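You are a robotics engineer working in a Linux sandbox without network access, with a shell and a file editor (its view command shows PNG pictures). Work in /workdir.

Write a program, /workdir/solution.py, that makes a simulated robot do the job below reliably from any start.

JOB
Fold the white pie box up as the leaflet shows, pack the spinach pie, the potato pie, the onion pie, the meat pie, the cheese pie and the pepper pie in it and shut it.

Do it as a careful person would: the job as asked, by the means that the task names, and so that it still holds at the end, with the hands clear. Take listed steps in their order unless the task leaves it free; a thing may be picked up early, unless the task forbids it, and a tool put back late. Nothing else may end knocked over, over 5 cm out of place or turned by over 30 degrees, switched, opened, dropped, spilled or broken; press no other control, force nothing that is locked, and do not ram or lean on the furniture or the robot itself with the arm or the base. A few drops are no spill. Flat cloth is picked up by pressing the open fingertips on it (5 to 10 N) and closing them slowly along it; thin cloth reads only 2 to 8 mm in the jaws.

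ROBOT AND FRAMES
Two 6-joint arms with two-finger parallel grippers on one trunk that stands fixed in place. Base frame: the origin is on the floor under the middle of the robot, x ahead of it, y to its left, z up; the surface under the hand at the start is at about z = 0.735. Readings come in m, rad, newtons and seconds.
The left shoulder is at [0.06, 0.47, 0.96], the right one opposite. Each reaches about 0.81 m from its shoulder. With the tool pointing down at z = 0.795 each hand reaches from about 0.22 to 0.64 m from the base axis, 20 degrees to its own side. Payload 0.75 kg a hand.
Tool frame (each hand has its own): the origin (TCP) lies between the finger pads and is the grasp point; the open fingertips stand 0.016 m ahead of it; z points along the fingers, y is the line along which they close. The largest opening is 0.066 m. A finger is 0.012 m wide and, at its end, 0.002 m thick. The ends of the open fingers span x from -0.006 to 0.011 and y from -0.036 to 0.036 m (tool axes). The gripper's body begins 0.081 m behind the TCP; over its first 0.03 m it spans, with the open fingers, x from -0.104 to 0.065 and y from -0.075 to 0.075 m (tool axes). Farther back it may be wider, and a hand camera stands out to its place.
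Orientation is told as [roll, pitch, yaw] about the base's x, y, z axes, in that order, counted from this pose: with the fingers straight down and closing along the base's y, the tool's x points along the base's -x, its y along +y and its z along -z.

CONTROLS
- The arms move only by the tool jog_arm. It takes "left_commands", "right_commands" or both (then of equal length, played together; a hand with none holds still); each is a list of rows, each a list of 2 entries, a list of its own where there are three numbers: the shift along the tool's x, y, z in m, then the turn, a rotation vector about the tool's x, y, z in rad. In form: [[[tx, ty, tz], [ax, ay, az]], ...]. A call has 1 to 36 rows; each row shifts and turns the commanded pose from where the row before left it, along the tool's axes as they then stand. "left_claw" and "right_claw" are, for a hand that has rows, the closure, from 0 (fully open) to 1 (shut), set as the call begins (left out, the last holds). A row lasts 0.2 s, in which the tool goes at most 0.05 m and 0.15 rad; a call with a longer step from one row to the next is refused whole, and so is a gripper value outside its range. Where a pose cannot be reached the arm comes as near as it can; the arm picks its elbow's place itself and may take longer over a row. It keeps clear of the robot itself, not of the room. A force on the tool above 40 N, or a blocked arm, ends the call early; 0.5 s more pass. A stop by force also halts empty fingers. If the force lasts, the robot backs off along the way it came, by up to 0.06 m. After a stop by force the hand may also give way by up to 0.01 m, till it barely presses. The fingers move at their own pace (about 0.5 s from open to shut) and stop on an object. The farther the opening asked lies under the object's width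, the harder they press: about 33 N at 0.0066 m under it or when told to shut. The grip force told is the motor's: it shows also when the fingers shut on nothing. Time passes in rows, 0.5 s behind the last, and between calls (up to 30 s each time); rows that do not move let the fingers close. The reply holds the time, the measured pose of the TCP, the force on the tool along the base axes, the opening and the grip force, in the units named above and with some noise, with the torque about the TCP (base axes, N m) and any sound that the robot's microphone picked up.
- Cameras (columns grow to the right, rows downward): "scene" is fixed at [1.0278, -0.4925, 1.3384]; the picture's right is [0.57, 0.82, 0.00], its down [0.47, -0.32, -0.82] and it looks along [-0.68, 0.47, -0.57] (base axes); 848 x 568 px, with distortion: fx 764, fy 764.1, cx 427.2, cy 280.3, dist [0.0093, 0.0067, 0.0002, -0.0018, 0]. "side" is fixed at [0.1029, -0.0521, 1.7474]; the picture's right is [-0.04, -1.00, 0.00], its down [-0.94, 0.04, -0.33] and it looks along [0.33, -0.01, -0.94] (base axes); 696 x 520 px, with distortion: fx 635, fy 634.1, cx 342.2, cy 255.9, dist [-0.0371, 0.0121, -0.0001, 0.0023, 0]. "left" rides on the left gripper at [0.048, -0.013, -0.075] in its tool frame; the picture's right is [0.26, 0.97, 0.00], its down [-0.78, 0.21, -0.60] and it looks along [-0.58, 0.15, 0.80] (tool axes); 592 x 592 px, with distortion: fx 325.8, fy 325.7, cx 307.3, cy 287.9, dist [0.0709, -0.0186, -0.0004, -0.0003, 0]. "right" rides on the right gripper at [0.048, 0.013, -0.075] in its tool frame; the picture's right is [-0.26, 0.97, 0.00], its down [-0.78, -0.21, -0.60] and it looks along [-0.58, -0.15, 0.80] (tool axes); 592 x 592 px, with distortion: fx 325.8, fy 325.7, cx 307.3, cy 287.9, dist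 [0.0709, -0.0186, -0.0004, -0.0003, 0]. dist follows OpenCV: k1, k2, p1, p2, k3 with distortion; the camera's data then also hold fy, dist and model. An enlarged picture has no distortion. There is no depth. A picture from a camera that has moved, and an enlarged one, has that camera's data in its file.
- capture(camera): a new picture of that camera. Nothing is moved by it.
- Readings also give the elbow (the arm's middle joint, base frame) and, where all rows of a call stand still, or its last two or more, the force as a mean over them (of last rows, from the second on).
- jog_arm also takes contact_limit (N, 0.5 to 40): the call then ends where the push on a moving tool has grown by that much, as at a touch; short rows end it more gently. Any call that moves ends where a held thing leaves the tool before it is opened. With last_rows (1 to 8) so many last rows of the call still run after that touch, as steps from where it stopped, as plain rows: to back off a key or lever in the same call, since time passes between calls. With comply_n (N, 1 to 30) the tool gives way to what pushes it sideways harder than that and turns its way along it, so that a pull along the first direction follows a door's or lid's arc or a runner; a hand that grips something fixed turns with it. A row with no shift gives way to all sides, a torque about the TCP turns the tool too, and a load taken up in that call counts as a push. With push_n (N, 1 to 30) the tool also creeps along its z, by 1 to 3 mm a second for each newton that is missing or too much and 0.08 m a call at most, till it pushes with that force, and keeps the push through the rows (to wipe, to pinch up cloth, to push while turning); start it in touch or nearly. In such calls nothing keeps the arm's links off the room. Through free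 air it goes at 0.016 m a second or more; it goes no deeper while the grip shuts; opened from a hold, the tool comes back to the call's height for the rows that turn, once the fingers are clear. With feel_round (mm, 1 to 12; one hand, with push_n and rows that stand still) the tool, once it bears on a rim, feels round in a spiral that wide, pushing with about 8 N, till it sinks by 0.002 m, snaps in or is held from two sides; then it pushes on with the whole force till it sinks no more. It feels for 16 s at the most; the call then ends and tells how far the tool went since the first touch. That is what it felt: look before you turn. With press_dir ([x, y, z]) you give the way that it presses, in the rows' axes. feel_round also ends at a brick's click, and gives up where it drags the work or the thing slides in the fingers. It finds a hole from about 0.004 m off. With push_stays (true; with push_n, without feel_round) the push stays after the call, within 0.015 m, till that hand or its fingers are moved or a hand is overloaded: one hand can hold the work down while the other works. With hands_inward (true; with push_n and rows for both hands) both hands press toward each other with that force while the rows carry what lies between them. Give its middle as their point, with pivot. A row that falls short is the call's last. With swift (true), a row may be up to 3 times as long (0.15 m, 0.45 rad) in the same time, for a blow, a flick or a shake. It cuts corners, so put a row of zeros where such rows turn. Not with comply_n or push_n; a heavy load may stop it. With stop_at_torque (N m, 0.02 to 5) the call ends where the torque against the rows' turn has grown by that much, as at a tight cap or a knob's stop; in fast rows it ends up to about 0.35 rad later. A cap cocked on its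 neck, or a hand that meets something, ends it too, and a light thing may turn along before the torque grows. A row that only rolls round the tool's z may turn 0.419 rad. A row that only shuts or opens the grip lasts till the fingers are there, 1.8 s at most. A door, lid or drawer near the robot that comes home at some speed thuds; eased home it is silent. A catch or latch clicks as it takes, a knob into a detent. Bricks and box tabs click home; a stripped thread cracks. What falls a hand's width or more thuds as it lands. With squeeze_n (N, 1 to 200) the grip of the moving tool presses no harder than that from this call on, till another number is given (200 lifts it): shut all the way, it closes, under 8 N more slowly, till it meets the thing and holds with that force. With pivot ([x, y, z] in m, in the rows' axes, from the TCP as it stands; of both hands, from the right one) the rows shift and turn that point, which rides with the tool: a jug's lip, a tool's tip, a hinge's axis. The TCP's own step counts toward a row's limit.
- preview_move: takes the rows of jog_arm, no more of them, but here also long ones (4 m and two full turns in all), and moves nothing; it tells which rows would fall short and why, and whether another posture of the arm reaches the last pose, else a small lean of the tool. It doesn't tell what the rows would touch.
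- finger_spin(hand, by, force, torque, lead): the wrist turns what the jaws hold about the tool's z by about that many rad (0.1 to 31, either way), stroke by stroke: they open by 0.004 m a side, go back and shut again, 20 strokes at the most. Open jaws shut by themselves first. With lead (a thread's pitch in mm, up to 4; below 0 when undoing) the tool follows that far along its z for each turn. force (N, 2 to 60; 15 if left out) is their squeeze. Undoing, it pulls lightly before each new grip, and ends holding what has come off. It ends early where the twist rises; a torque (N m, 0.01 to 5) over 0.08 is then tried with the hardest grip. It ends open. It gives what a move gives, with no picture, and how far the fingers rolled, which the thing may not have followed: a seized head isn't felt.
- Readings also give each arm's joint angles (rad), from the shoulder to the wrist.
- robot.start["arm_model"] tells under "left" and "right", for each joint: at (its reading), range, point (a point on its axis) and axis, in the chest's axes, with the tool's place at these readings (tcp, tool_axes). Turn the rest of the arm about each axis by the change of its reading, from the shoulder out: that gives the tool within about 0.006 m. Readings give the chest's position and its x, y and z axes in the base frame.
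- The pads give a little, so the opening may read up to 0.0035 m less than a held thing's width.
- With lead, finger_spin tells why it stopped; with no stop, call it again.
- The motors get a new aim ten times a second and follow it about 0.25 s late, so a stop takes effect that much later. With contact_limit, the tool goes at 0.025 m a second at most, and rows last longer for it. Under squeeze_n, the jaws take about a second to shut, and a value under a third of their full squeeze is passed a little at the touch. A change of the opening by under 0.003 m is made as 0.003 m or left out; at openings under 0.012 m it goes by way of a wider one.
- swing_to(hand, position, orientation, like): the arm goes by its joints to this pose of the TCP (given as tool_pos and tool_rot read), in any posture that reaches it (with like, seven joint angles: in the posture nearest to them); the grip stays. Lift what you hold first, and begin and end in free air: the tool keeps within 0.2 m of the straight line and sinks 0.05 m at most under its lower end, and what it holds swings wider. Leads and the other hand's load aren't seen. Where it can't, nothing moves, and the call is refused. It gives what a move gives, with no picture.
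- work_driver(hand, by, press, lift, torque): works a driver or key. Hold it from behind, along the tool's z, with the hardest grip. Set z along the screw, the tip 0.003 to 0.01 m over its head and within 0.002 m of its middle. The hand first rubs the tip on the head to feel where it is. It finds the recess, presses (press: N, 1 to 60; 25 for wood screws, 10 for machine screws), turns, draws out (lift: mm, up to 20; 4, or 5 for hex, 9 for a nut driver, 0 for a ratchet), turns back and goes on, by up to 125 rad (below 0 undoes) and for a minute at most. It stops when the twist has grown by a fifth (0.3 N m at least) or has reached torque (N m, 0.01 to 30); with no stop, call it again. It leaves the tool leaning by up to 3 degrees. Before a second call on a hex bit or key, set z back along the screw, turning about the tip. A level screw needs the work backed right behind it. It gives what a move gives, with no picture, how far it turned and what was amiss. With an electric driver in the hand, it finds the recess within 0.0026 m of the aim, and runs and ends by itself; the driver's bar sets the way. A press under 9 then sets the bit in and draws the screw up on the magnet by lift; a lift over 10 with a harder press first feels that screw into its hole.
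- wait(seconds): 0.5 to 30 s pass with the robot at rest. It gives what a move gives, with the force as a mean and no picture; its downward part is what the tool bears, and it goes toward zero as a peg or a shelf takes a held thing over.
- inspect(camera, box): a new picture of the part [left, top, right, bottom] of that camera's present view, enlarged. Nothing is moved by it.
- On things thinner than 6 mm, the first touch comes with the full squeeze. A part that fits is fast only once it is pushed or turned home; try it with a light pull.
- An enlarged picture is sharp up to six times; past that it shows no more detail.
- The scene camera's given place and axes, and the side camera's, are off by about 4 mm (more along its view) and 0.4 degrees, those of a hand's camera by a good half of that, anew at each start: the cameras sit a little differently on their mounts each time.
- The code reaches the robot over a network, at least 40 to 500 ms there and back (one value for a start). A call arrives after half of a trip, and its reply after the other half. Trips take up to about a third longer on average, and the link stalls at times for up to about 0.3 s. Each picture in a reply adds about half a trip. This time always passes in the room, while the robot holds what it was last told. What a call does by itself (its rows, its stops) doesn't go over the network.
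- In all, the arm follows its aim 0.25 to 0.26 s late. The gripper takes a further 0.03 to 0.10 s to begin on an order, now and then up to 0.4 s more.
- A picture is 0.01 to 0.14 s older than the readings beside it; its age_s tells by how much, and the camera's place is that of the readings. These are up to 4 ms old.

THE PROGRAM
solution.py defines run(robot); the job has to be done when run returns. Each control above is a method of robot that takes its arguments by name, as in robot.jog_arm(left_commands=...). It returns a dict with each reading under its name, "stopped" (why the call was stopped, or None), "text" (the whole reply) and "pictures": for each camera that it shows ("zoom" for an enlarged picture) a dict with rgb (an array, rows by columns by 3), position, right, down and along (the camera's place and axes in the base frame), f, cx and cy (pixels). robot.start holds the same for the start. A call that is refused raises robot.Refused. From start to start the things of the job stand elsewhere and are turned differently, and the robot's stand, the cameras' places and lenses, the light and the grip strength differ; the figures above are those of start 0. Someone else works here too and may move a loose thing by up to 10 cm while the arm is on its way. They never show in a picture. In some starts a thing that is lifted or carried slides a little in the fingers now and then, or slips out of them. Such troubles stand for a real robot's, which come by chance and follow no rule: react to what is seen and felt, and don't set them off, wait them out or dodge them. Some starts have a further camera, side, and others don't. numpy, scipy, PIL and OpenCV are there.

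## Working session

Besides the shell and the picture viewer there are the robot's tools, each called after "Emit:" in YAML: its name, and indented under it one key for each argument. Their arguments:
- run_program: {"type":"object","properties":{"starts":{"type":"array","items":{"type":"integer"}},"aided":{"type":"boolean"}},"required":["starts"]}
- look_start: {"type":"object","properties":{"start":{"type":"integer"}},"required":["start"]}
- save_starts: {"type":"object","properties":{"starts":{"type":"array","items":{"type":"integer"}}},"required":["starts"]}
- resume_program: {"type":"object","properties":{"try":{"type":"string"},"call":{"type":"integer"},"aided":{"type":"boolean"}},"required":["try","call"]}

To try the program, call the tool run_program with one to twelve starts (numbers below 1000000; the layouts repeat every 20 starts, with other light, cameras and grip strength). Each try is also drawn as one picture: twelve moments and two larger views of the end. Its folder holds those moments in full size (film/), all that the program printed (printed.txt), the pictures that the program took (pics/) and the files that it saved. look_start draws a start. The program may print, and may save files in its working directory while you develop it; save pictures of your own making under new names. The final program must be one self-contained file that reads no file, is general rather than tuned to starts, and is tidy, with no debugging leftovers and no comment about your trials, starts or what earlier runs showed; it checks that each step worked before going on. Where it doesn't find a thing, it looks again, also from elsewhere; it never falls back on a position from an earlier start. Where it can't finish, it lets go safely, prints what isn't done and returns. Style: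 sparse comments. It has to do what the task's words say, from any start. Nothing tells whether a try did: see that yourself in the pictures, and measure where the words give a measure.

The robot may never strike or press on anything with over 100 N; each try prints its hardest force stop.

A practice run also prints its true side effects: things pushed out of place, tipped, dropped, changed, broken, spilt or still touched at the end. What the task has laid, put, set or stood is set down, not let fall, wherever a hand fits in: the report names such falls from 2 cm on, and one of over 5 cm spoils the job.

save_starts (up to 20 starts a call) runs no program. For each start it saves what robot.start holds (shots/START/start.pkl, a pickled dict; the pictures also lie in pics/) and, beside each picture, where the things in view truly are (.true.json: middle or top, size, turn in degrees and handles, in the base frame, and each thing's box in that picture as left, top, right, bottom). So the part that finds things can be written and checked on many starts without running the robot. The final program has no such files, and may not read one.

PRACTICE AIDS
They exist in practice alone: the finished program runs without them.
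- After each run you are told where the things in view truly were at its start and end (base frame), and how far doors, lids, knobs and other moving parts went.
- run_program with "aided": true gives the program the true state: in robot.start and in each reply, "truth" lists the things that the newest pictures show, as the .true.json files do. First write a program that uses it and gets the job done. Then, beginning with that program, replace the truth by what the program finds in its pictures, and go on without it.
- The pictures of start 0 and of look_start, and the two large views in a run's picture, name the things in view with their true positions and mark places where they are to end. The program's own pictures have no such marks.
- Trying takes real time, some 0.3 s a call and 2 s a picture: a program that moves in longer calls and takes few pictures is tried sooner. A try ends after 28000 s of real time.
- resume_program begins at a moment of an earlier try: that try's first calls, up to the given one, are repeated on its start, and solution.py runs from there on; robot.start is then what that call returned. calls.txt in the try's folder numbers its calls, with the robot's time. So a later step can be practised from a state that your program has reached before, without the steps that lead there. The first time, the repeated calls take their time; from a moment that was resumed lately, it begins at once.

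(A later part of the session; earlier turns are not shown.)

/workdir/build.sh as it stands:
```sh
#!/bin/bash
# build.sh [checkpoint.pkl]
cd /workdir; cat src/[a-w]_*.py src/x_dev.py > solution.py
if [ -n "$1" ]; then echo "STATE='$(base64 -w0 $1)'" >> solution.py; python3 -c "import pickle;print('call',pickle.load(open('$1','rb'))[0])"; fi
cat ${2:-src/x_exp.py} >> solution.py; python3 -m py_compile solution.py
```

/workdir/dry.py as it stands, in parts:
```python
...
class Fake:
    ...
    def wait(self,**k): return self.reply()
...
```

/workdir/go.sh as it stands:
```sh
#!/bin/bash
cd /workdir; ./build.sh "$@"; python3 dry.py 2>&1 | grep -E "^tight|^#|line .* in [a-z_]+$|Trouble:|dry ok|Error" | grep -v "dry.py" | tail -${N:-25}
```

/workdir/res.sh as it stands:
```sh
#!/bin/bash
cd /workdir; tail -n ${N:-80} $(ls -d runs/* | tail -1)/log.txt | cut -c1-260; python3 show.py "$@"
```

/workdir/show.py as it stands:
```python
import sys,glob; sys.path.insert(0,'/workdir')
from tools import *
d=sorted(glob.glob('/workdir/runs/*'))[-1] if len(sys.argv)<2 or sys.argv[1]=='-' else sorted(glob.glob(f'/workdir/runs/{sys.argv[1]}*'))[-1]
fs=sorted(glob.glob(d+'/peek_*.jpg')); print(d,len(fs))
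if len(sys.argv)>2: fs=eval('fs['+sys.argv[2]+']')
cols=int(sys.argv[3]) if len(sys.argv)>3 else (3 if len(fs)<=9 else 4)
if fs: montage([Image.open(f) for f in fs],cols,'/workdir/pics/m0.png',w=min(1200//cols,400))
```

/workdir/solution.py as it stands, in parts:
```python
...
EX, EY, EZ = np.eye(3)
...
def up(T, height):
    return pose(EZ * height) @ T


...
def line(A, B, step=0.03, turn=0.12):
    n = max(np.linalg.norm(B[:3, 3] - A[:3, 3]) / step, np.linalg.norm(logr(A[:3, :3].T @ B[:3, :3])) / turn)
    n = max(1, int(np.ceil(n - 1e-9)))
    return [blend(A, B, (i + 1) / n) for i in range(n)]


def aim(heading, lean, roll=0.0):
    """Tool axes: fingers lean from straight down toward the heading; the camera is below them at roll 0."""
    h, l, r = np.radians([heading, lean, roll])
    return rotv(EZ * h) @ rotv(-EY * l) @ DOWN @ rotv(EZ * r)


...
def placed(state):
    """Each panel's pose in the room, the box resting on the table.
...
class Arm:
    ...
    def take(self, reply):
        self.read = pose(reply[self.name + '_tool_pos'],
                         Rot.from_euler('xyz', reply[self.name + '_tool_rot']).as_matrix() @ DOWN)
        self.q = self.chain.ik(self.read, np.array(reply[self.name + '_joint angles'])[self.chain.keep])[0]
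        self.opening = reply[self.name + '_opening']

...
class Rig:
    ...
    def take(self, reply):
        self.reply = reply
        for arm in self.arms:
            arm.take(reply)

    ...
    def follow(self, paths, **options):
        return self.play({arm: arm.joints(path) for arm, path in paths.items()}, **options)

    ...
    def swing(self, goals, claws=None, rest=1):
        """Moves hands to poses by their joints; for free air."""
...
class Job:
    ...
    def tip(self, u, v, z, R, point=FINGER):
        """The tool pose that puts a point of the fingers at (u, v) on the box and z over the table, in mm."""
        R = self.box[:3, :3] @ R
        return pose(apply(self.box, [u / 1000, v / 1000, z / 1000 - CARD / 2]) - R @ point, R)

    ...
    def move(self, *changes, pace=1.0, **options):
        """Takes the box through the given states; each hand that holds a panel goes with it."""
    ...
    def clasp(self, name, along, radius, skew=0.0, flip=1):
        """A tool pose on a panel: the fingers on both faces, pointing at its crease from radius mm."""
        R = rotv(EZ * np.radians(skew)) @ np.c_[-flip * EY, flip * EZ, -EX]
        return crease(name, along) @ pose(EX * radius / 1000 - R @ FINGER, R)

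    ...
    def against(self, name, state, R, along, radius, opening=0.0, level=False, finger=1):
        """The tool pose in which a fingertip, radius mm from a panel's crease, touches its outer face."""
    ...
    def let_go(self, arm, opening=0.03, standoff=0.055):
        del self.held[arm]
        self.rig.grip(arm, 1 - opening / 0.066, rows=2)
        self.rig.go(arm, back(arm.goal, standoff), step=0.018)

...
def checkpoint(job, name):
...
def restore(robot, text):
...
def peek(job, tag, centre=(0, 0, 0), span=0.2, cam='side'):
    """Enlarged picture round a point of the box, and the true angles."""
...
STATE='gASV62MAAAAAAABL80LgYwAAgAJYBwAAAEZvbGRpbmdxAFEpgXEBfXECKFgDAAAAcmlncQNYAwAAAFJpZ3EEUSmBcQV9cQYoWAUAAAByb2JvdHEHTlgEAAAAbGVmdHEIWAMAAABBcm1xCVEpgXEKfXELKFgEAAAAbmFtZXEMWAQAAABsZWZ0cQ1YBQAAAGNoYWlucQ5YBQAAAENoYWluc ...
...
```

View /workdir/pics/m0.png

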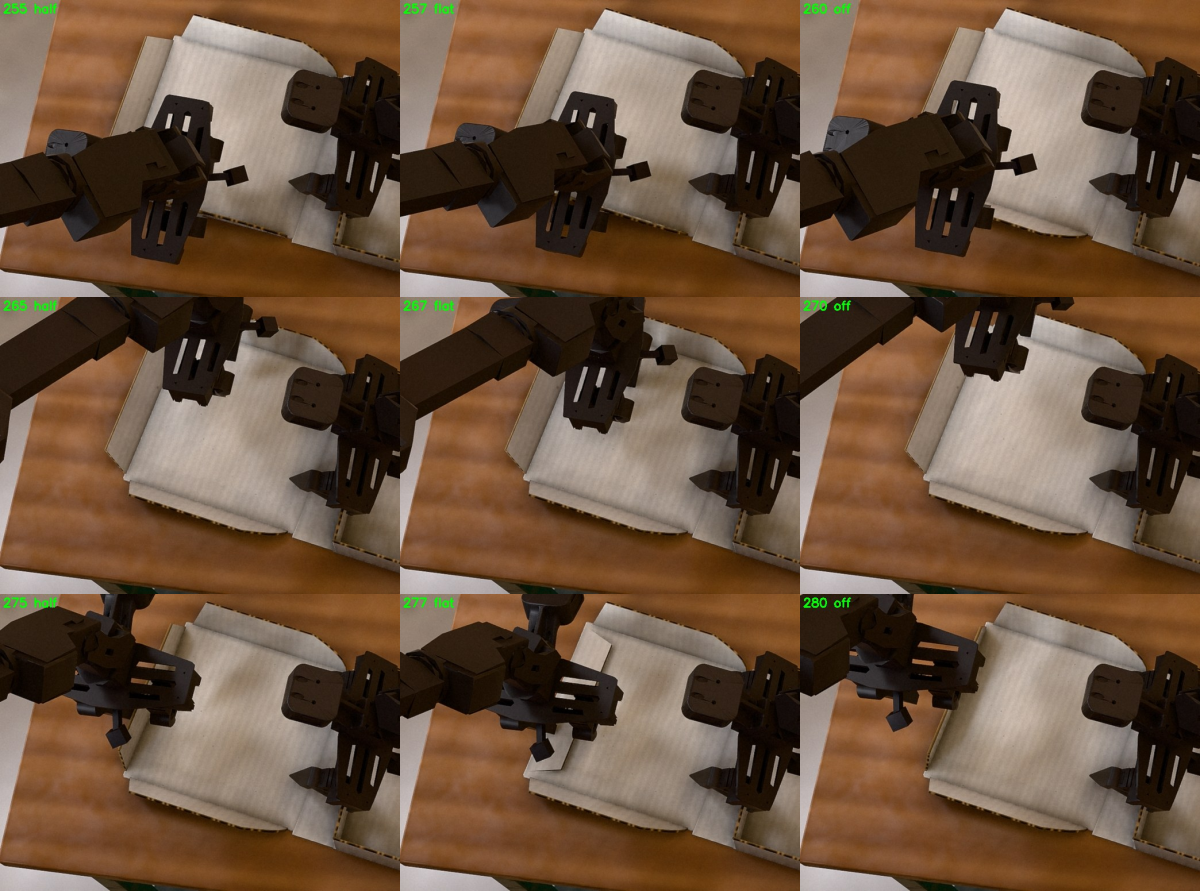

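```bash
cd /workdir
cat > src/x_exp.py <<'EOF'


def flatten_flap(self, name, along, skew, flip):
    rig, arm = self.rig, self.left
    self.take(arm, name, self.clasp(name, along, 20, skew, flip), bent=85 - self.state[name], opening=0.05, standoff=0.045)
    peek(self, 'taken', (0, 250, 0), 0.2)
    self.move({name: 140}, pace=1.5, forces={arm: -2 * EZ})
    peek(self, 'bent', (0, 250, 0), 0.2)
    local = self.held.pop(arm)[1]

    def fork(tool, fold, opening):
        R = (placed({**self.state, name: tool})[name] @ local)[:3, :3]
        return self.against(name, {**self.state, name: fold}, R, along, 22, opening, finger=-flip)
    rig.follow({arm: [fork(136, 140, 0.013), fork(129, 143, 0.013), fork(122, 147, 0.013)]}, claws={arm: 1 - 0.013 / 0.066}, forces={arm: -5 * EZ})
    peek(self, 'fork', (0, 250, 0), 0.2)
    rig.follow({arm: [fork(t, f, 0.022) for t, f in np.linspace((117, 150), (92, 175), 6)]}, claws={arm: 1 - 0.022 / 0.066}, forces={arm: -8 * EZ})
    peek(self, 'flat', (0, 250, 0), 0.2)
    rig.robot.wait(seconds=4)
    way = [fork(92, f, 0.03) for f in (160, 140, 120, 100, 90)]
    rig.follow({arm: way + line(way[-1], up(way[-1], 0.05))}, claws={arm: 1 - 0.03 / 0.066}, free=False)
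    self.state[name] = 100
    peek(self, 'off', (0, 250, 0), 0.2)


def experiment(robot):
    job = self = restore(robot, STATE); job.__class__ = Folding; rig = job.rig
    right, left = self.right, self.left
    self.let_go(right, 0.04, 0.06)
    flatten_flap(self, ('wing', -1), 240, -15, F1)
    rig.swing({left: self.tip(0, 260, 110, aim(-90, 8))})
    flatten_flap(self, ('wing', 1), 240, 10, F2)
    rig.swing({left: self.tip(0, 260, 110, aim(-90, 8))})
    flatten_flap(self, 'lip', 0, 0, F3)
    self.look(left, 'flaps')
    checkpoint(job, 'i')
F1,F2,F3=-1,1,-1
EOF
for f in "1,1,1" "-1,-1,-1" "1,-1,1" "-1,1,-1"; do sed -i "s/^F1,F2,F3=.*/F1,F2,F3=$f/" src/x_exp.py; ./go.sh runs/061_start13/ck_h.pkl; done; grep -n "def flatten_flap" solution.py
```

```text
call 243
    f=Fake(); G['experiment'](f); print('dry ok',f.n,'calls',f.rows,'rows')
  File "solution.py", line 1153, in experiment
  File "solution.py", line 1129, in flatten_flap
  File "solution.py", line 722, in move
  File "solution.py", line 535, in follow
  File "solution.py", line 445, in joints
sol.Trouble: the left hand cannot reach [0.476, 0.23, 0.768] [0.55, 0.54, 2.01, -1.42, 0.09, 3.1]
call 243
tight flatten_flap:1129 experiment:1153 {'lsing': -6, 'lbox': 6, 'jump': np.float64(1.5)}
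tight flatten_flap:1136 experiment:1153 {'lsing': -4, 'lbox': 10, 'jump': np.float64(0.51)}
tight flatten_flap:1138 experiment:1153 {'lsing': -5, 'jump': np.float64(1.35)}
dry ok 25 calls 206 rows
call 243
tight flatten_flap:1129 experiment:1153 {'lsing': -6, 'lbox': 6, 'jump': np.float64(1.5)}
tight flatten_flap:1136 experiment:1153 {'lsing': -4, 'lbox': 10, 'jump': np.float64(0.51)}
tight flatten_flap:1138 experiment:1153 {'lsing': -5, 'jump': np.float64(1.35)}
dry ok 25 calls 174 rows
call 243
    f=Fake(); G['experiment'](f); print('dry ok',f.n,'calls',f.rows,'rows')
  File "solution.py", line 1153, in experiment
  File "solution.py", line 1129, in flatten_flap
  File "solution.py", line 722, in move
  File "solution.py", line 535, in follow
  File "solution.py", line 445, in joints
sol.Trouble: the left hand cannot reach [0.476, 0.23, 0.768] [0.55, 0.54, 2.01, -1.42, 0.09, 3.1]
1125:def flatten_flap(self, name, along, skew, flip):
```

```bash
cd /workdir && sed -i "s/240, 10, F2/240, -14, F2/" src/x_exp.py; for f in "1,1,1" "-1,-1,-1" "1,-1,1" "-1,1,-1"; do sed -i "s/^F1,F2,F3=.*/F1,F2,F3=$f/" src/x_exp.py; ./go.sh runs/061_start13/ck_h.pkl; done
```

```text
call 243
    f=Fake(); G['experiment'](f); print('dry ok',f.n,'calls',f.rows,'rows')
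  File "solution.py", line 1153, in experiment
  File "solution.py", line 1129, in flatten_flap
  File "solution.py", line 722, in move
  File "solution.py", line 535, in follow
  File "solution.py", line 445, in joints
sol.Trouble: the left hand cannot reach [0.475, 0.223, 0.769] [0.74, 0.65, 1.79, -0.96, 0.66, 3.1]
call 243
tight flatten_flap:1129 experiment:1153 {'lbox': 6, 'jump': np.float64(0.41)}
tight flatten_flap:1136 experiment:1153 {'lbox': 10}
dry ok 25 calls 213 rows
call 243
tight flatten_flap:1129 experiment:1153 {'lbox': 6, 'jump': np.float64(0.41)}
tight flatten_flap:1136 experiment:1153 {'lbox': 10}
dry ok 25 calls 181 rows
call 243
    f=Fake(); G['experiment'](f); print('dry ok',f.n,'calls',f.rows,'rows')
  File "solution.py", line 1153, in experiment
  File "solution.py", line 1129, in flatten_flap
  File "solution.py", line 722, in move
  File "solution.py", line 535, in follow
  File "solution.py", line 445, in joints
sol.Trouble: the left hand cannot reach [0.475, 0.223, 0.769] [0.74, 0.65, 1.79, -0.96, 0.66, 3.1]
```

```bash
cd /workdir && sed -i "s/240, -14, F2/235, -18, F2/; s/^F1,F2,F3=.*/F1,F2,F3=1,-1,1/" src/x_exp.py; ./go.sh runs/061_start13/ck_h.pkl
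```

```text
call 243
tight flatten_flap:1129 experiment:1153 {'lbox': 6, 'jump': np.float64(0.36)}
tight flatten_flap:1136 experiment:1153 {'lbox': 10}
dry ok 25 calls 183 rows
```

Emit:
resume_program:
  try: "061_start13"
  call: 243
  aided: true

```text
start 13: the program ran to its end; ended at 500 s after 47 calls; force stops 0; side effects: none; picture: runs/063_start13/film.png
truly, at the start (base frame, m): white pie box middle [0.437, 0.024, 0.736], turned -1.0 degrees; spinach pie middle [0.407, -0.229, 0.75], turned -99.0 degrees; white pie box inside top [0.437, 0.026, 0.738], turned -1.0 degrees; potato pie middle [0.487, -0.234, 0.75], turned -90.0 degrees; onion pie middle [0.567, -0.239, 0.75], turned -81.0 degrees; meat pie middle [0.406, -0.31, 0.75], turned -99.0 degrees; cheese pie middle [0.486, -0.314, 0.75], turned -90.0 degrees; pepper pie middle [0.566, -0.319, 0.75], turned -81.0 degrees; pierced wind cover middle [0.432, -0.455, 0.77], turned -90.0 degrees; baking tray middle [0.488, -0.274, 0.739], turned -93.0 degrees; bowl grommet middle [0.337, -0.45, 0.755], turned -90.0 degrees; brass shaft sleeve middle [0.332, -0.53, 0.775], turned -90.0 degrees; clay pipe bowl middle [0.412, -0.555, 0.772], turned -90.0 degrees; white pie box inner wall middle [0.433, -0.143, 0.736], turned to 0.0 degrees (shut 90.0, open 0.0); white pie box left side middle [0.323, 0.027, 0.736], turned to 0.0 degrees (shut 90.0, open 0.0); white pie box wall top middle [0.433, -0.119, 0.736], turned to 0.0 degrees (shut 90.0, open 0.0)
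truly, at the end (base frame, m): white pie box middle [0.385, -0.018, 0.736], turned -2.0 degrees; spinach pie middle [0.407, -0.229, 0.75], turned -99.0 degrees; white pie box inside top [0.385, -0.017, 0.738], turned -2.0 degrees; potato pie middle [0.487, -0.234, 0.75], turned -90.0 degrees; onion pie middle [0.567, -0.239, 0.75], turned -81.0 degrees; meat pie middle [0.406, -0.31, 0.75], turned -99.0 degrees; cheese pie middle [0.486, -0.314, 0.75], turned -90.0 degrees; pepper pie middle [0.566, -0.319, 0.75], turned -81.0 degrees; white pie box wall top middle [0.381, -0.112, 0.78], turned to 74.1 degrees (shut 90.0, open 0.0); white pie box lid flap middle [0.399, 0.301, 0.753], turned to 100.7 degrees (shut 90.0, open 0.0); white pie box inner wall middle [0.381, -0.108, 0.76], turned to 104.5 degrees (shut 90.0, open 0.0); white pie box front wall middle [0.38, -0.115, 0.758], turned to 89.6 degrees (shut 90.0, open 0.0); white pie box lid middle [0.395, 0.213, 0.736], turned to 0.0 degrees (shut 90.0, open 0.0); white pie box left side middle [0.293, -0.014, 0.758], turned to 88.6 degrees (shut 90.0, open 0.0); white pie box left lid wing middle [0.305, 0.219, 0.753], turned to 78.2 degrees (shut 90.0, open 0.0); white pie box right lid wing middle [0.488, 0.211, 0.752], turned to 69.0 degrees (shut 90.0, open 0.0)
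truly, parts that move: white pie box inner wall turns from 90 (shut) to 0 (open) degrees: 0 at the start, 0 to 104.9 on the way, 104.5 at the end; white pie box left side turns from 90 (shut) to 0 (open) degrees: 0 at the start, 0 to 88.6 on the way, 88.6 at the end; white pie box wall top turns from 90 (shut) to 0 (open) degrees: 0 at the start, 0 to 75.4 on the way, 74.1 at the end; white pie box front wall turns from 90 (shut) to 0 (open) degrees: 89.7 at the start, 89.6 to 89.7 on the way, 89.6 at the end; white pie box right front ear turns from 90 (shut) to 0 (open) degrees: 89.6 at the start, 89.6 to 89.6 on the way, 89.6 at the end; white pie box right side turns from 90 (shut) to 0 (open) degrees: 88.6 at the start, 88.6 to 88.6 on the way, 88.6 at the end; white pie box left back ear turns from 90 (shut) to 0 (open) degrees: 91 at the start, 91 to 91 on the way, 91 at the end; white pie box right back ear turns from 90 (shut) to 0 (open) degrees: 98.7 at the start, 98.6 to 98.7 on the way, 98.6 at the end
```

```bash
cd /workdir && ./res.sh
```

```text
look 247 take ('wing', -1) x=394.0 y=-12.0 yaw=-3.2 lip=56 front=90 top=74 inner=104 ear-=90 heel+=99 wing+=59 wing-=57 heel-=91 ear+=90 side+=89 side-=89 0
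take ('wing', -1) 0.002
@ 250 taken top=74 inner=104 front=90 ear+=90 side-=89 wing-=81 lip=56 x=400.0 y=-12.0 yaw=-4.0 z 1 tilt 0
@ 252 bent top=74 inner=104 front=90 ear+=90 wing-=140 lip=56 x=393.0 y=-4.0 yaw=-2.1 z 1 tilt 0
@ 254 fork top=74 inner=104 front=90 ear+=90 wing-=151 lip=56 x=393.0 y=-4.0 yaw=-2.1 z 1 tilt 0
@ 256 flat top=74 inner=104 front=90 ear+=90 side-=89 wing-=108 lip=56 x=405.0 y=-10.0 yaw=-3.2 z 1 tilt 0
@ 259 off top=74 inner=104 front=90 ear+=90 side-=89 wing-=78 lip=56 x=409.0 y=-10.0 yaw=-4.8 z 0 tilt 0
look 262 take ('wing', 1) x=409.0 y=-10.0 yaw=-4.8 lip=56 front=90 top=74 inner=104 ear-=90 heel+=99 wing+=59 wing-=78 heel-=91 ear+=90 side+=89 side-=89 0
take ('wing', 1) 0.0017
@ 265 taken top=74 inner=104 front=90 side-=89 heel+=99 lip=56 wing+=84 x=409.0 y=-9.0 yaw=-4.3 z 1 tilt 0
@ 267 bent top=74 inner=104 front=90 heel+=99 lip=56 wing+=137 x=396.0 y=-10.0 yaw=-5.9 z 2 tilt 1
@ 269 fork top=74 inner=104 front=90 heel+=99 lip=56 wing+=114 x=391.0 y=-9.0 yaw=-4.8 z 1 tilt 0
@ 271 flat top=74 inner=104 front=90 heel+=99 lip=56 wing+=74 x=382.0 y=-9.0 yaw=-2.9 z 1 tilt 0
@ 274 off top=74 inner=104 front=90 side-=89 side+=89 heel+=99 wing+=69 x=381.0 y=-9.0 yaw=-2.9 z 0 tilt 0
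look 277 take lip x=381.0 y=-9.0 yaw=-2.9 lip=56 front=90 top=74 inner=104 ear-=90 heel+=99 wing+=69 wing-=78 heel-=91 ear+=90 side+=89 side-=89 0
take lip 0.002
@ 280 taken top=74 inner=104 front=90 side-=89 wing-=78 lip=84 wing+=69 x=380.0 y=-12.0 yaw=-2.9 z 1 tilt 0
@ 282 bent top=74 inner=104 front=90 side-=89 wing-=78 lip=140 wing+=69 x=386.0 y=-4.0 yaw=-2.9 z 1 tilt 0
@ 284 fork top=74 inner=104 front=90 side-=89 wing-=78 lip=155 wing+=69 x=386.0 y=-5.0 yaw=-2.9 z 0 tilt 0
@ 286 flat top=74 inner=104 front=90 side-=89 wing-=78 lip=172 wing+=69 x=385.0 y=-11.0 yaw=-2.9 z 1 tilt 0
@ 289 off top=74 inner=104 front=90 side-=89 wing-=78 lip=101 wing+=69 x=385.0 y=-18.0 yaw=-2.1 z 0 tilt 0
look 290 flaps x=385.0 y=-18.0 yaw=-2.1 lip=101 front=90 top=74 inner=104 ear-=90 heel+=99 wing+=69 wing-=78 heel-=91 ear+=90 side+=89 side-=89 0
CHECKPOINT i 290
/workdir/runs/063_start13 15
```

View /workdir/pics/m0.png

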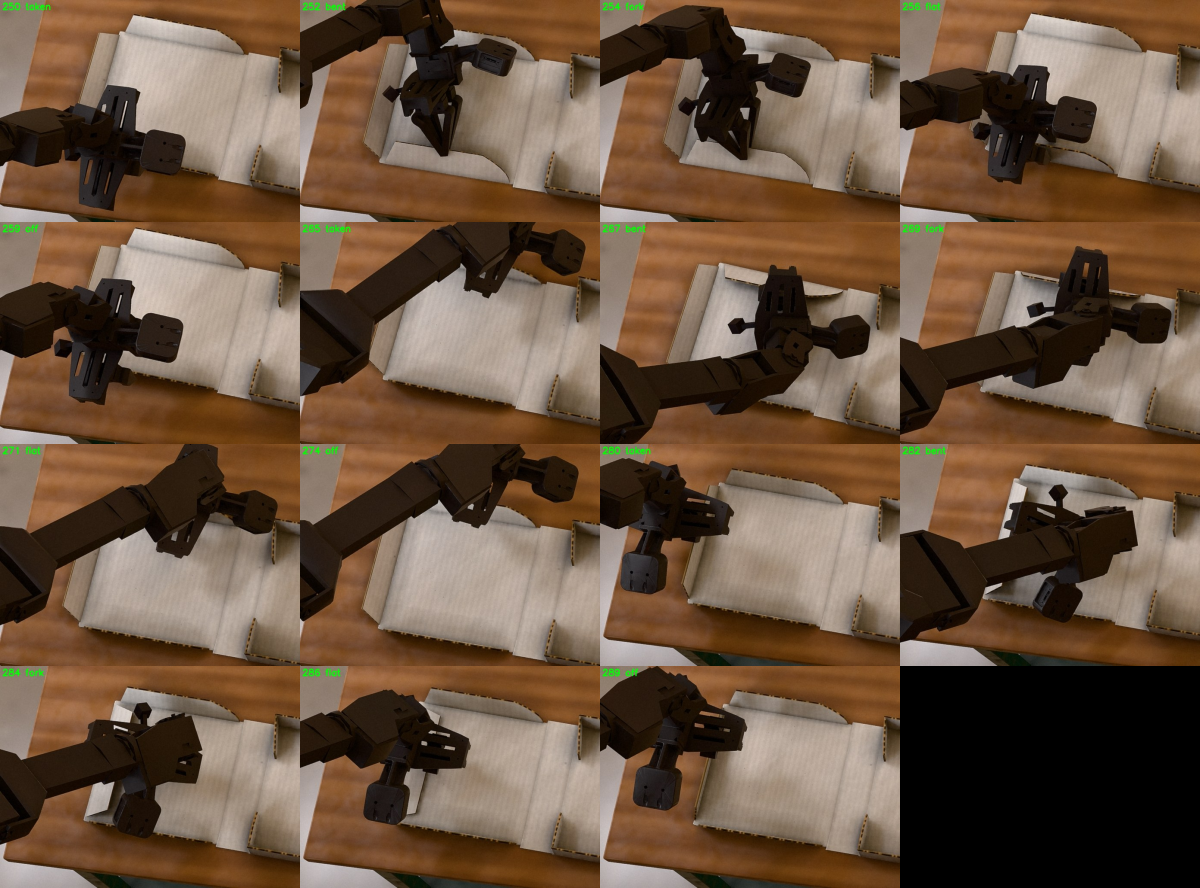

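```bash
cd /workdir && ls && wc -l src/*.py
```

```text
__pycache__
build.sh
clear.py
dry.py
go.sh
kin.py
pics
pnp.pkl
res.sh
runs
shots
show.py
solution.py
src
start0
t_blank.py
t_cal.py
t_fing.py
t_fr2.py
t_fr3.py
t_fric.py
t_n.py
t_pnp.py
t_tr.py
tools.py
  106 src/a_core.py
  154 src/b_box.py
  115 src/c_see.py
  191 src/d_arm.py
   63 src/e_cal.py
  160 src/f_job.py
  128 src/g_fold.py
  204 src/x_dev.py
   36 src/x_exp.py
   40 src/x_exp1.py
   29 src/x_exp2.py
   14 src/x_exp3.py
   31 src/x_flaps1.py
   15 src/x_fric.py
 1286 total
```

```bash
cd /workdir && cat src/a_core.py src/b_box.py
```

```text
from itertools import product

import numpy as np
import cv2
from scipy.optimize import least_squares
from scipy.spatial.transform import Rotation as Rot

DOWN = np.diag([-1.0, 1.0, -1.0])
TIP = 0.016
EX, EY, EZ = np.eye(3)


def rotv(v):
    return cv2.Rodrigues(np.asarray(v, float))[0]


def logr(R):
    return Rot.from_matrix(R).as_rotvec()


def unit(v):
    v = np.asarray(v, float)
    return v / np.linalg.norm(v)


def pose(p, R=np.eye(3)):
    T = np.eye(4)
    T[:3, :3], T[:3, 3] = R, p
    return T


def inv(T):
    return pose(-T[:3, :3].T @ T[:3, 3], T[:3, :3].T)


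def apply(T, P):
    return np.asarray(P, float) @ T[:3, :3].T + T[:3, 3]


def turn_about(point, axis, angle):
    R = rotv(np.asarray(axis, float) * angle)
    return pose(point - R @ point, R)


def up(T, height):
    return pose(EZ * height) @ T


def back(T, distance):
    return T @ pose(-EZ * distance)


def blend(A, B, s):
    return pose(A[:3, 3] + s * (B[:3, 3] - A[:3, 3]), A[:3, :3] @ rotv(s * logr(A[:3, :3].T @ B[:3, :3])))


def line(A, B, step=0.03, turn=0.12):
    n = max(np.linalg.norm(B[:3, 3] - A[:3, 3]) / step, np.linalg.norm(logr(A[:3, :3].T @ B[:3, :3])) / turn)
    n = max(1, int(np.ceil(n - 1e-9)))
    return [blend(A, B, (i + 1) / n) for i in range(n)]


def aim(heading, lean, roll=0.0):
    """Tool axes: fingers lean from straight down toward the heading; the camera is below them at roll 0."""
    h, l, r = np.radians([heading, lean, roll])
    return rotv(EZ * h) @ rotv(-EY * l) @ DOWN @ rotv(EZ * r)


class Chain:
    """Kinematics of one arm from the robot's own description."""

    def __init__(self, model, chest):
        keep = [0, 1, 3, 4, 5, 6]
        self.keep = keep
        self.at = np.array(model['at'])[keep]
        self.range = np.array(model['range'])[keep]
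        self.point = np.array(model['point'])[keep] + chest
        self.axis = np.array([unit(model['axis'][i]) for i in keep])
        u, _, vt = np.linalg.svd(np.array(model['tool_axes']).T)
        self.home = pose(np.array(model['tcp']) + chest, u @ vt)

    def frames(self, q):
        T, pts, axes = np.eye(4), [], []
        for p, a, d in zip(self.point, self.axis, q - self.at):
            pts.append(apply(T, p))
            axes.append(T[:3, :3] @ a)
            T = T @ turn_about(p, a, d)
        return T @ self.home, np.array(pts), np.array(axes)

    def fk(self, q):
        return self.frames(q)[0]

    def jac(self, q):
        T, pts, axes = self.frames(q)
        return T, np.vstack([np.cross(axes, T[:3, 3] - pts).T, axes.T])

    def ik(self, goal, q):
        q = np.array(q, float)
        for _ in range(60):
            T, J = self.jac(q)
            e = np.r_[goal[:3, 3] - T[:3, 3], logr(goal[:3, :3] @ T[:3, :3].T)]
            if np.abs(e).max() < 1e-4:
                break
            d = J.T @ np.linalg.solve(J @ J.T + 1e-4 * np.eye(6), e)
            q = np.clip(q + d * min(1, 0.3 / np.abs(d).max()), *self.range.T)
        return q, np.abs(e).max()


# The blank, in mm: u across it, v along it toward the lid; the origin is in the middle of the floor panel.
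CARD, TABLE = 0.003, 0.735


def _mirror(points):
    return [(-u, v) for u, v in reversed(points)]


def _panels():
    def both(half):
        return half + _mirror(half)

    panels = {
        'floor': (None, None, both([(91.5, -96.5), (91.5, 96.5)])),
        'front': ('floor', ((0, -96.5), (-1, 0)), both([(92.7, -140.5), (92.7, -96.5)])),
        'top': ('front', ((0, -139.5), (-1, 0)), both([(88.4, -146.3), (88.8, -140.5)])),
        'inner': ('top', ((0, -146.3), (-1, 0)), both([(85.5, -188.5), (88.4, -146.3)])),
        'back': ('floor', ((0, 96.5), (1, 0)), both([(91.3, 96.5), (91.3, 139.7)])),
        'lid': ('back', ((0, 139.5), (1, 0)), both([(87.6, 139.7), (87.6, 322.2)])),
        'lip': ('lid', ((0, 321.5), (1, 0)), both([(81.5, 322.2), (70.3, 356.2)])),
    }
    for s in (1, -1):
        def side(points):
            return points if s > 0 else _mirror(points)
        panels['side', s] = ('floor', ((91.5 * s, 0), (0, -s)),
                             side([(91.5, -93.5), (134.4, -93.5), (134.4, 93.5), (91.5, 93.5)]))
        panels['ear', s] = (('side', s), ((0, -93.3), (-1, 0)),
                            side([(94.8, -149.7), (122.4, -149.7), (132.3, -130.2), (132.3, -93.5), (94.8, -93.5)]))
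        panels['heel', s] = (('side', s), ((0, 93.3), (1, 0)),
                             side([(94.8, 93.5), (132.3, 93.5), (132.3, 123.2), (122.2, 143), (94.8, 143)]))
        panels['wing', s] = ('lid', ((86.5 * s, 0), (0, -s)),
                             side([(87.6, 146), (96, 149), (104.5, 156), (113, 167.3), (121.6, 183), (121.6, 302),
                                   (87.6, 315)]))
    out = {}
    for name, (parent, hinge, outline) in panels.items():
        if hinge:
            hinge = (np.r_[hinge[0], 0] / 1000, np.r_[hinge[1], 0.0])
        out[name] = (parent, hinge, np.array(outline) / 1000)
    return out


PANELS = _panels()
SLOTS = [np.array([(a, -93), (a, -88.2), (b, -88.2), (b, -93)]) / 1000 for a, b in ((32.2, 68.5), (-68.5, -32.2))]
TABS = [np.array([(a, -188.5), (a + 1.5, -191.4), (b - 1.5, -191.4), (b, -188.5)]) / 1000
        for a, b in ((32.5, 68.5), (-68.5, -32.5))]


def panel_frames(angles):
    """Each panel's pose in the box frame for fold angles in degrees."""
    frames = {}
    for name, (parent, hinge, _) in PANELS.items():
        if parent is None:
            frames[name] = np.eye(4)
        else:
            frames[name] = frames[parent] @ turn_about(*hinge, np.radians(angles.get(name, 0.0)))
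    return frames


def _inside(outline, xy, margin=0.0):
    edge = np.roll(outline, -1, 0) - outline
    normal = np.c_[edge[:, 1], -edge[:, 0]] / np.linalg.norm(edge, axis=1)[:, None]
    return (xy @ normal.T - (outline * normal).sum(1) < margin).all(1)


def _free_edges(step=0.004):
    """Points along the cut edges of each panel, with their outward normals."""
    out = {}
    for name, (_, _, outline) in PANELS.items():
        loops = [outline] + (SLOTS if name == 'floor' else TABS if name == 'inner' else [])
        pts, normals = [], []
        for loop in loops:
            for a, b in zip(loop, np.roll(loop, -1, 0)):
                length = np.linalg.norm(b - a)
                n = int(round(length / step))
                for i in range(n):
                    pts.append(a + (b - a) * (i + 0.5) / n)
                    normals.append(np.array([b[1] - a[1], a[0] - b[0]]) / length)
        pts, normals = np.array(pts), np.array(normals)
        beyond = pts + 0.0004 * normals
        joined = np.any([_inside(p[2], beyond) for p in PANELS.values()] + [_inside(t, beyond) for t in TABS], 0)
        joined &= ~np.any([_inside(s[::-1], beyond) for s in SLOTS], 0)
        out[name] = (pts, normals, ~joined)
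    return out


EDGES = _free_edges()


class View:
    """One picture with its lens; T is the camera's pose as the robot gives it."""

    def __init__(self, picture):
        self.rgb = picture['rgb']
        axes = np.c_[picture['right'], picture['down'], picture['along']]
        u, _, vt = np.linalg.svd(axes)
        self.T = pose(picture['position'], u @ vt)
        self.f = np.array([picture['f'], picture.get('fy', picture['f'])])
        self.c = np.array([picture['cx'], picture['cy']])
        dist = picture.get('dist')
        self.dist = np.zeros(5) if dist is None else np.asarray(dist, float)
        self.size = np.array(self.rgb.shape[1::-1])

    def pixels(self, P):
        """Pixels of points given in the camera's frame."""
        z = np.maximum(P[..., 2], 1e-3)
        x, y = np.clip(P[..., 0] / z, -1.3, 1.3), np.clip(P[..., 1] / z, -1.3, 1.3)
        k1, k2, p1, p2, k3 = self.dist
        r2 = x * x + y * y
        g = 1 + r2 * (k1 + r2 * (k2 + r2 * k3))
        xd = x * g + 2 * p1 * x * y + p2 * (r2 + 2 * x * x)
        yd = y * g + p1 * (r2 + 2 * y * y) + 2 * p2 * x * y
        return np.stack([xd, yd], -1) * self.f + self.c

    def rays(self, px):
        K = np.array([[self.f[0], 0, self.c[0]], [0, self.f[1], self.c[1]], [0, 0, 1]])
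        xy = cv2.undistortPoints(np.asarray(px, float).reshape(-1, 1, 2), K, self.dist).reshape(-1, 2)
        return np.c_[xy, np.ones(len(xy))]

    def within(self, px, margin=2):
        return ((px >= margin) & (px <= self.size - 1 - margin)).all(-1)


def sample(image, px):
    px = px.astype(np.float32)
    flat = px.reshape(-1, px.shape[-2], 2)
    out = cv2.remap(image, flat[..., 0], flat[..., 1], cv2.INTER_LINEAR, borderMode=cv2.BORDER_REPLICATE)
    return out.reshape(px.shape[:-1] + image.shape[2:])


CORNERS = {name: np.array([[u, v, z] for u, v in outline for z in (-CARD / 2, CARD / 2)])
           for name, (_, _, outline) in PANELS.items()}


def placed(state):
    """Each panel's pose in the room, the box resting on the table.

    A state holds x and y in m and, in degrees, yaw, roll (far side up), pitch (front up) and the folds."""
    yaw, roll, pitch = np.radians([state.get(key, 0.0) for key in ('yaw', 'roll', 'pitch')])
    T = pose([state['x'], state['y'], 0], rotv(EZ * yaw) @ rotv(-EY * roll) @ rotv(-EX * pitch))
    frames = {name: T @ F for name, F in panel_frames(state).items()}
    lowest = min(apply(F, CORNERS[name])[:, 2].min() for name, F in frames.items())
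    return {name: pose(EZ * (TABLE - lowest + state.get('rise', 0.0))) @ F for name, F in frames.items()}


def between(a, b, s):
    return {**a, **{key: a.get(key, 0.0) + s * (value - a.get(key, 0.0)) for key, value in b.items()}}


def crease(name, along=0.0):
    """A frame on a panel's crease, in the panel's own: x runs to its free edge, z out of its inner face."""
    point, axis = PANELS[name][1]
    return pose(point + np.abs(axis) * along / 1000, np.c_[np.cross(-axis, EZ), -axis, EZ])
```

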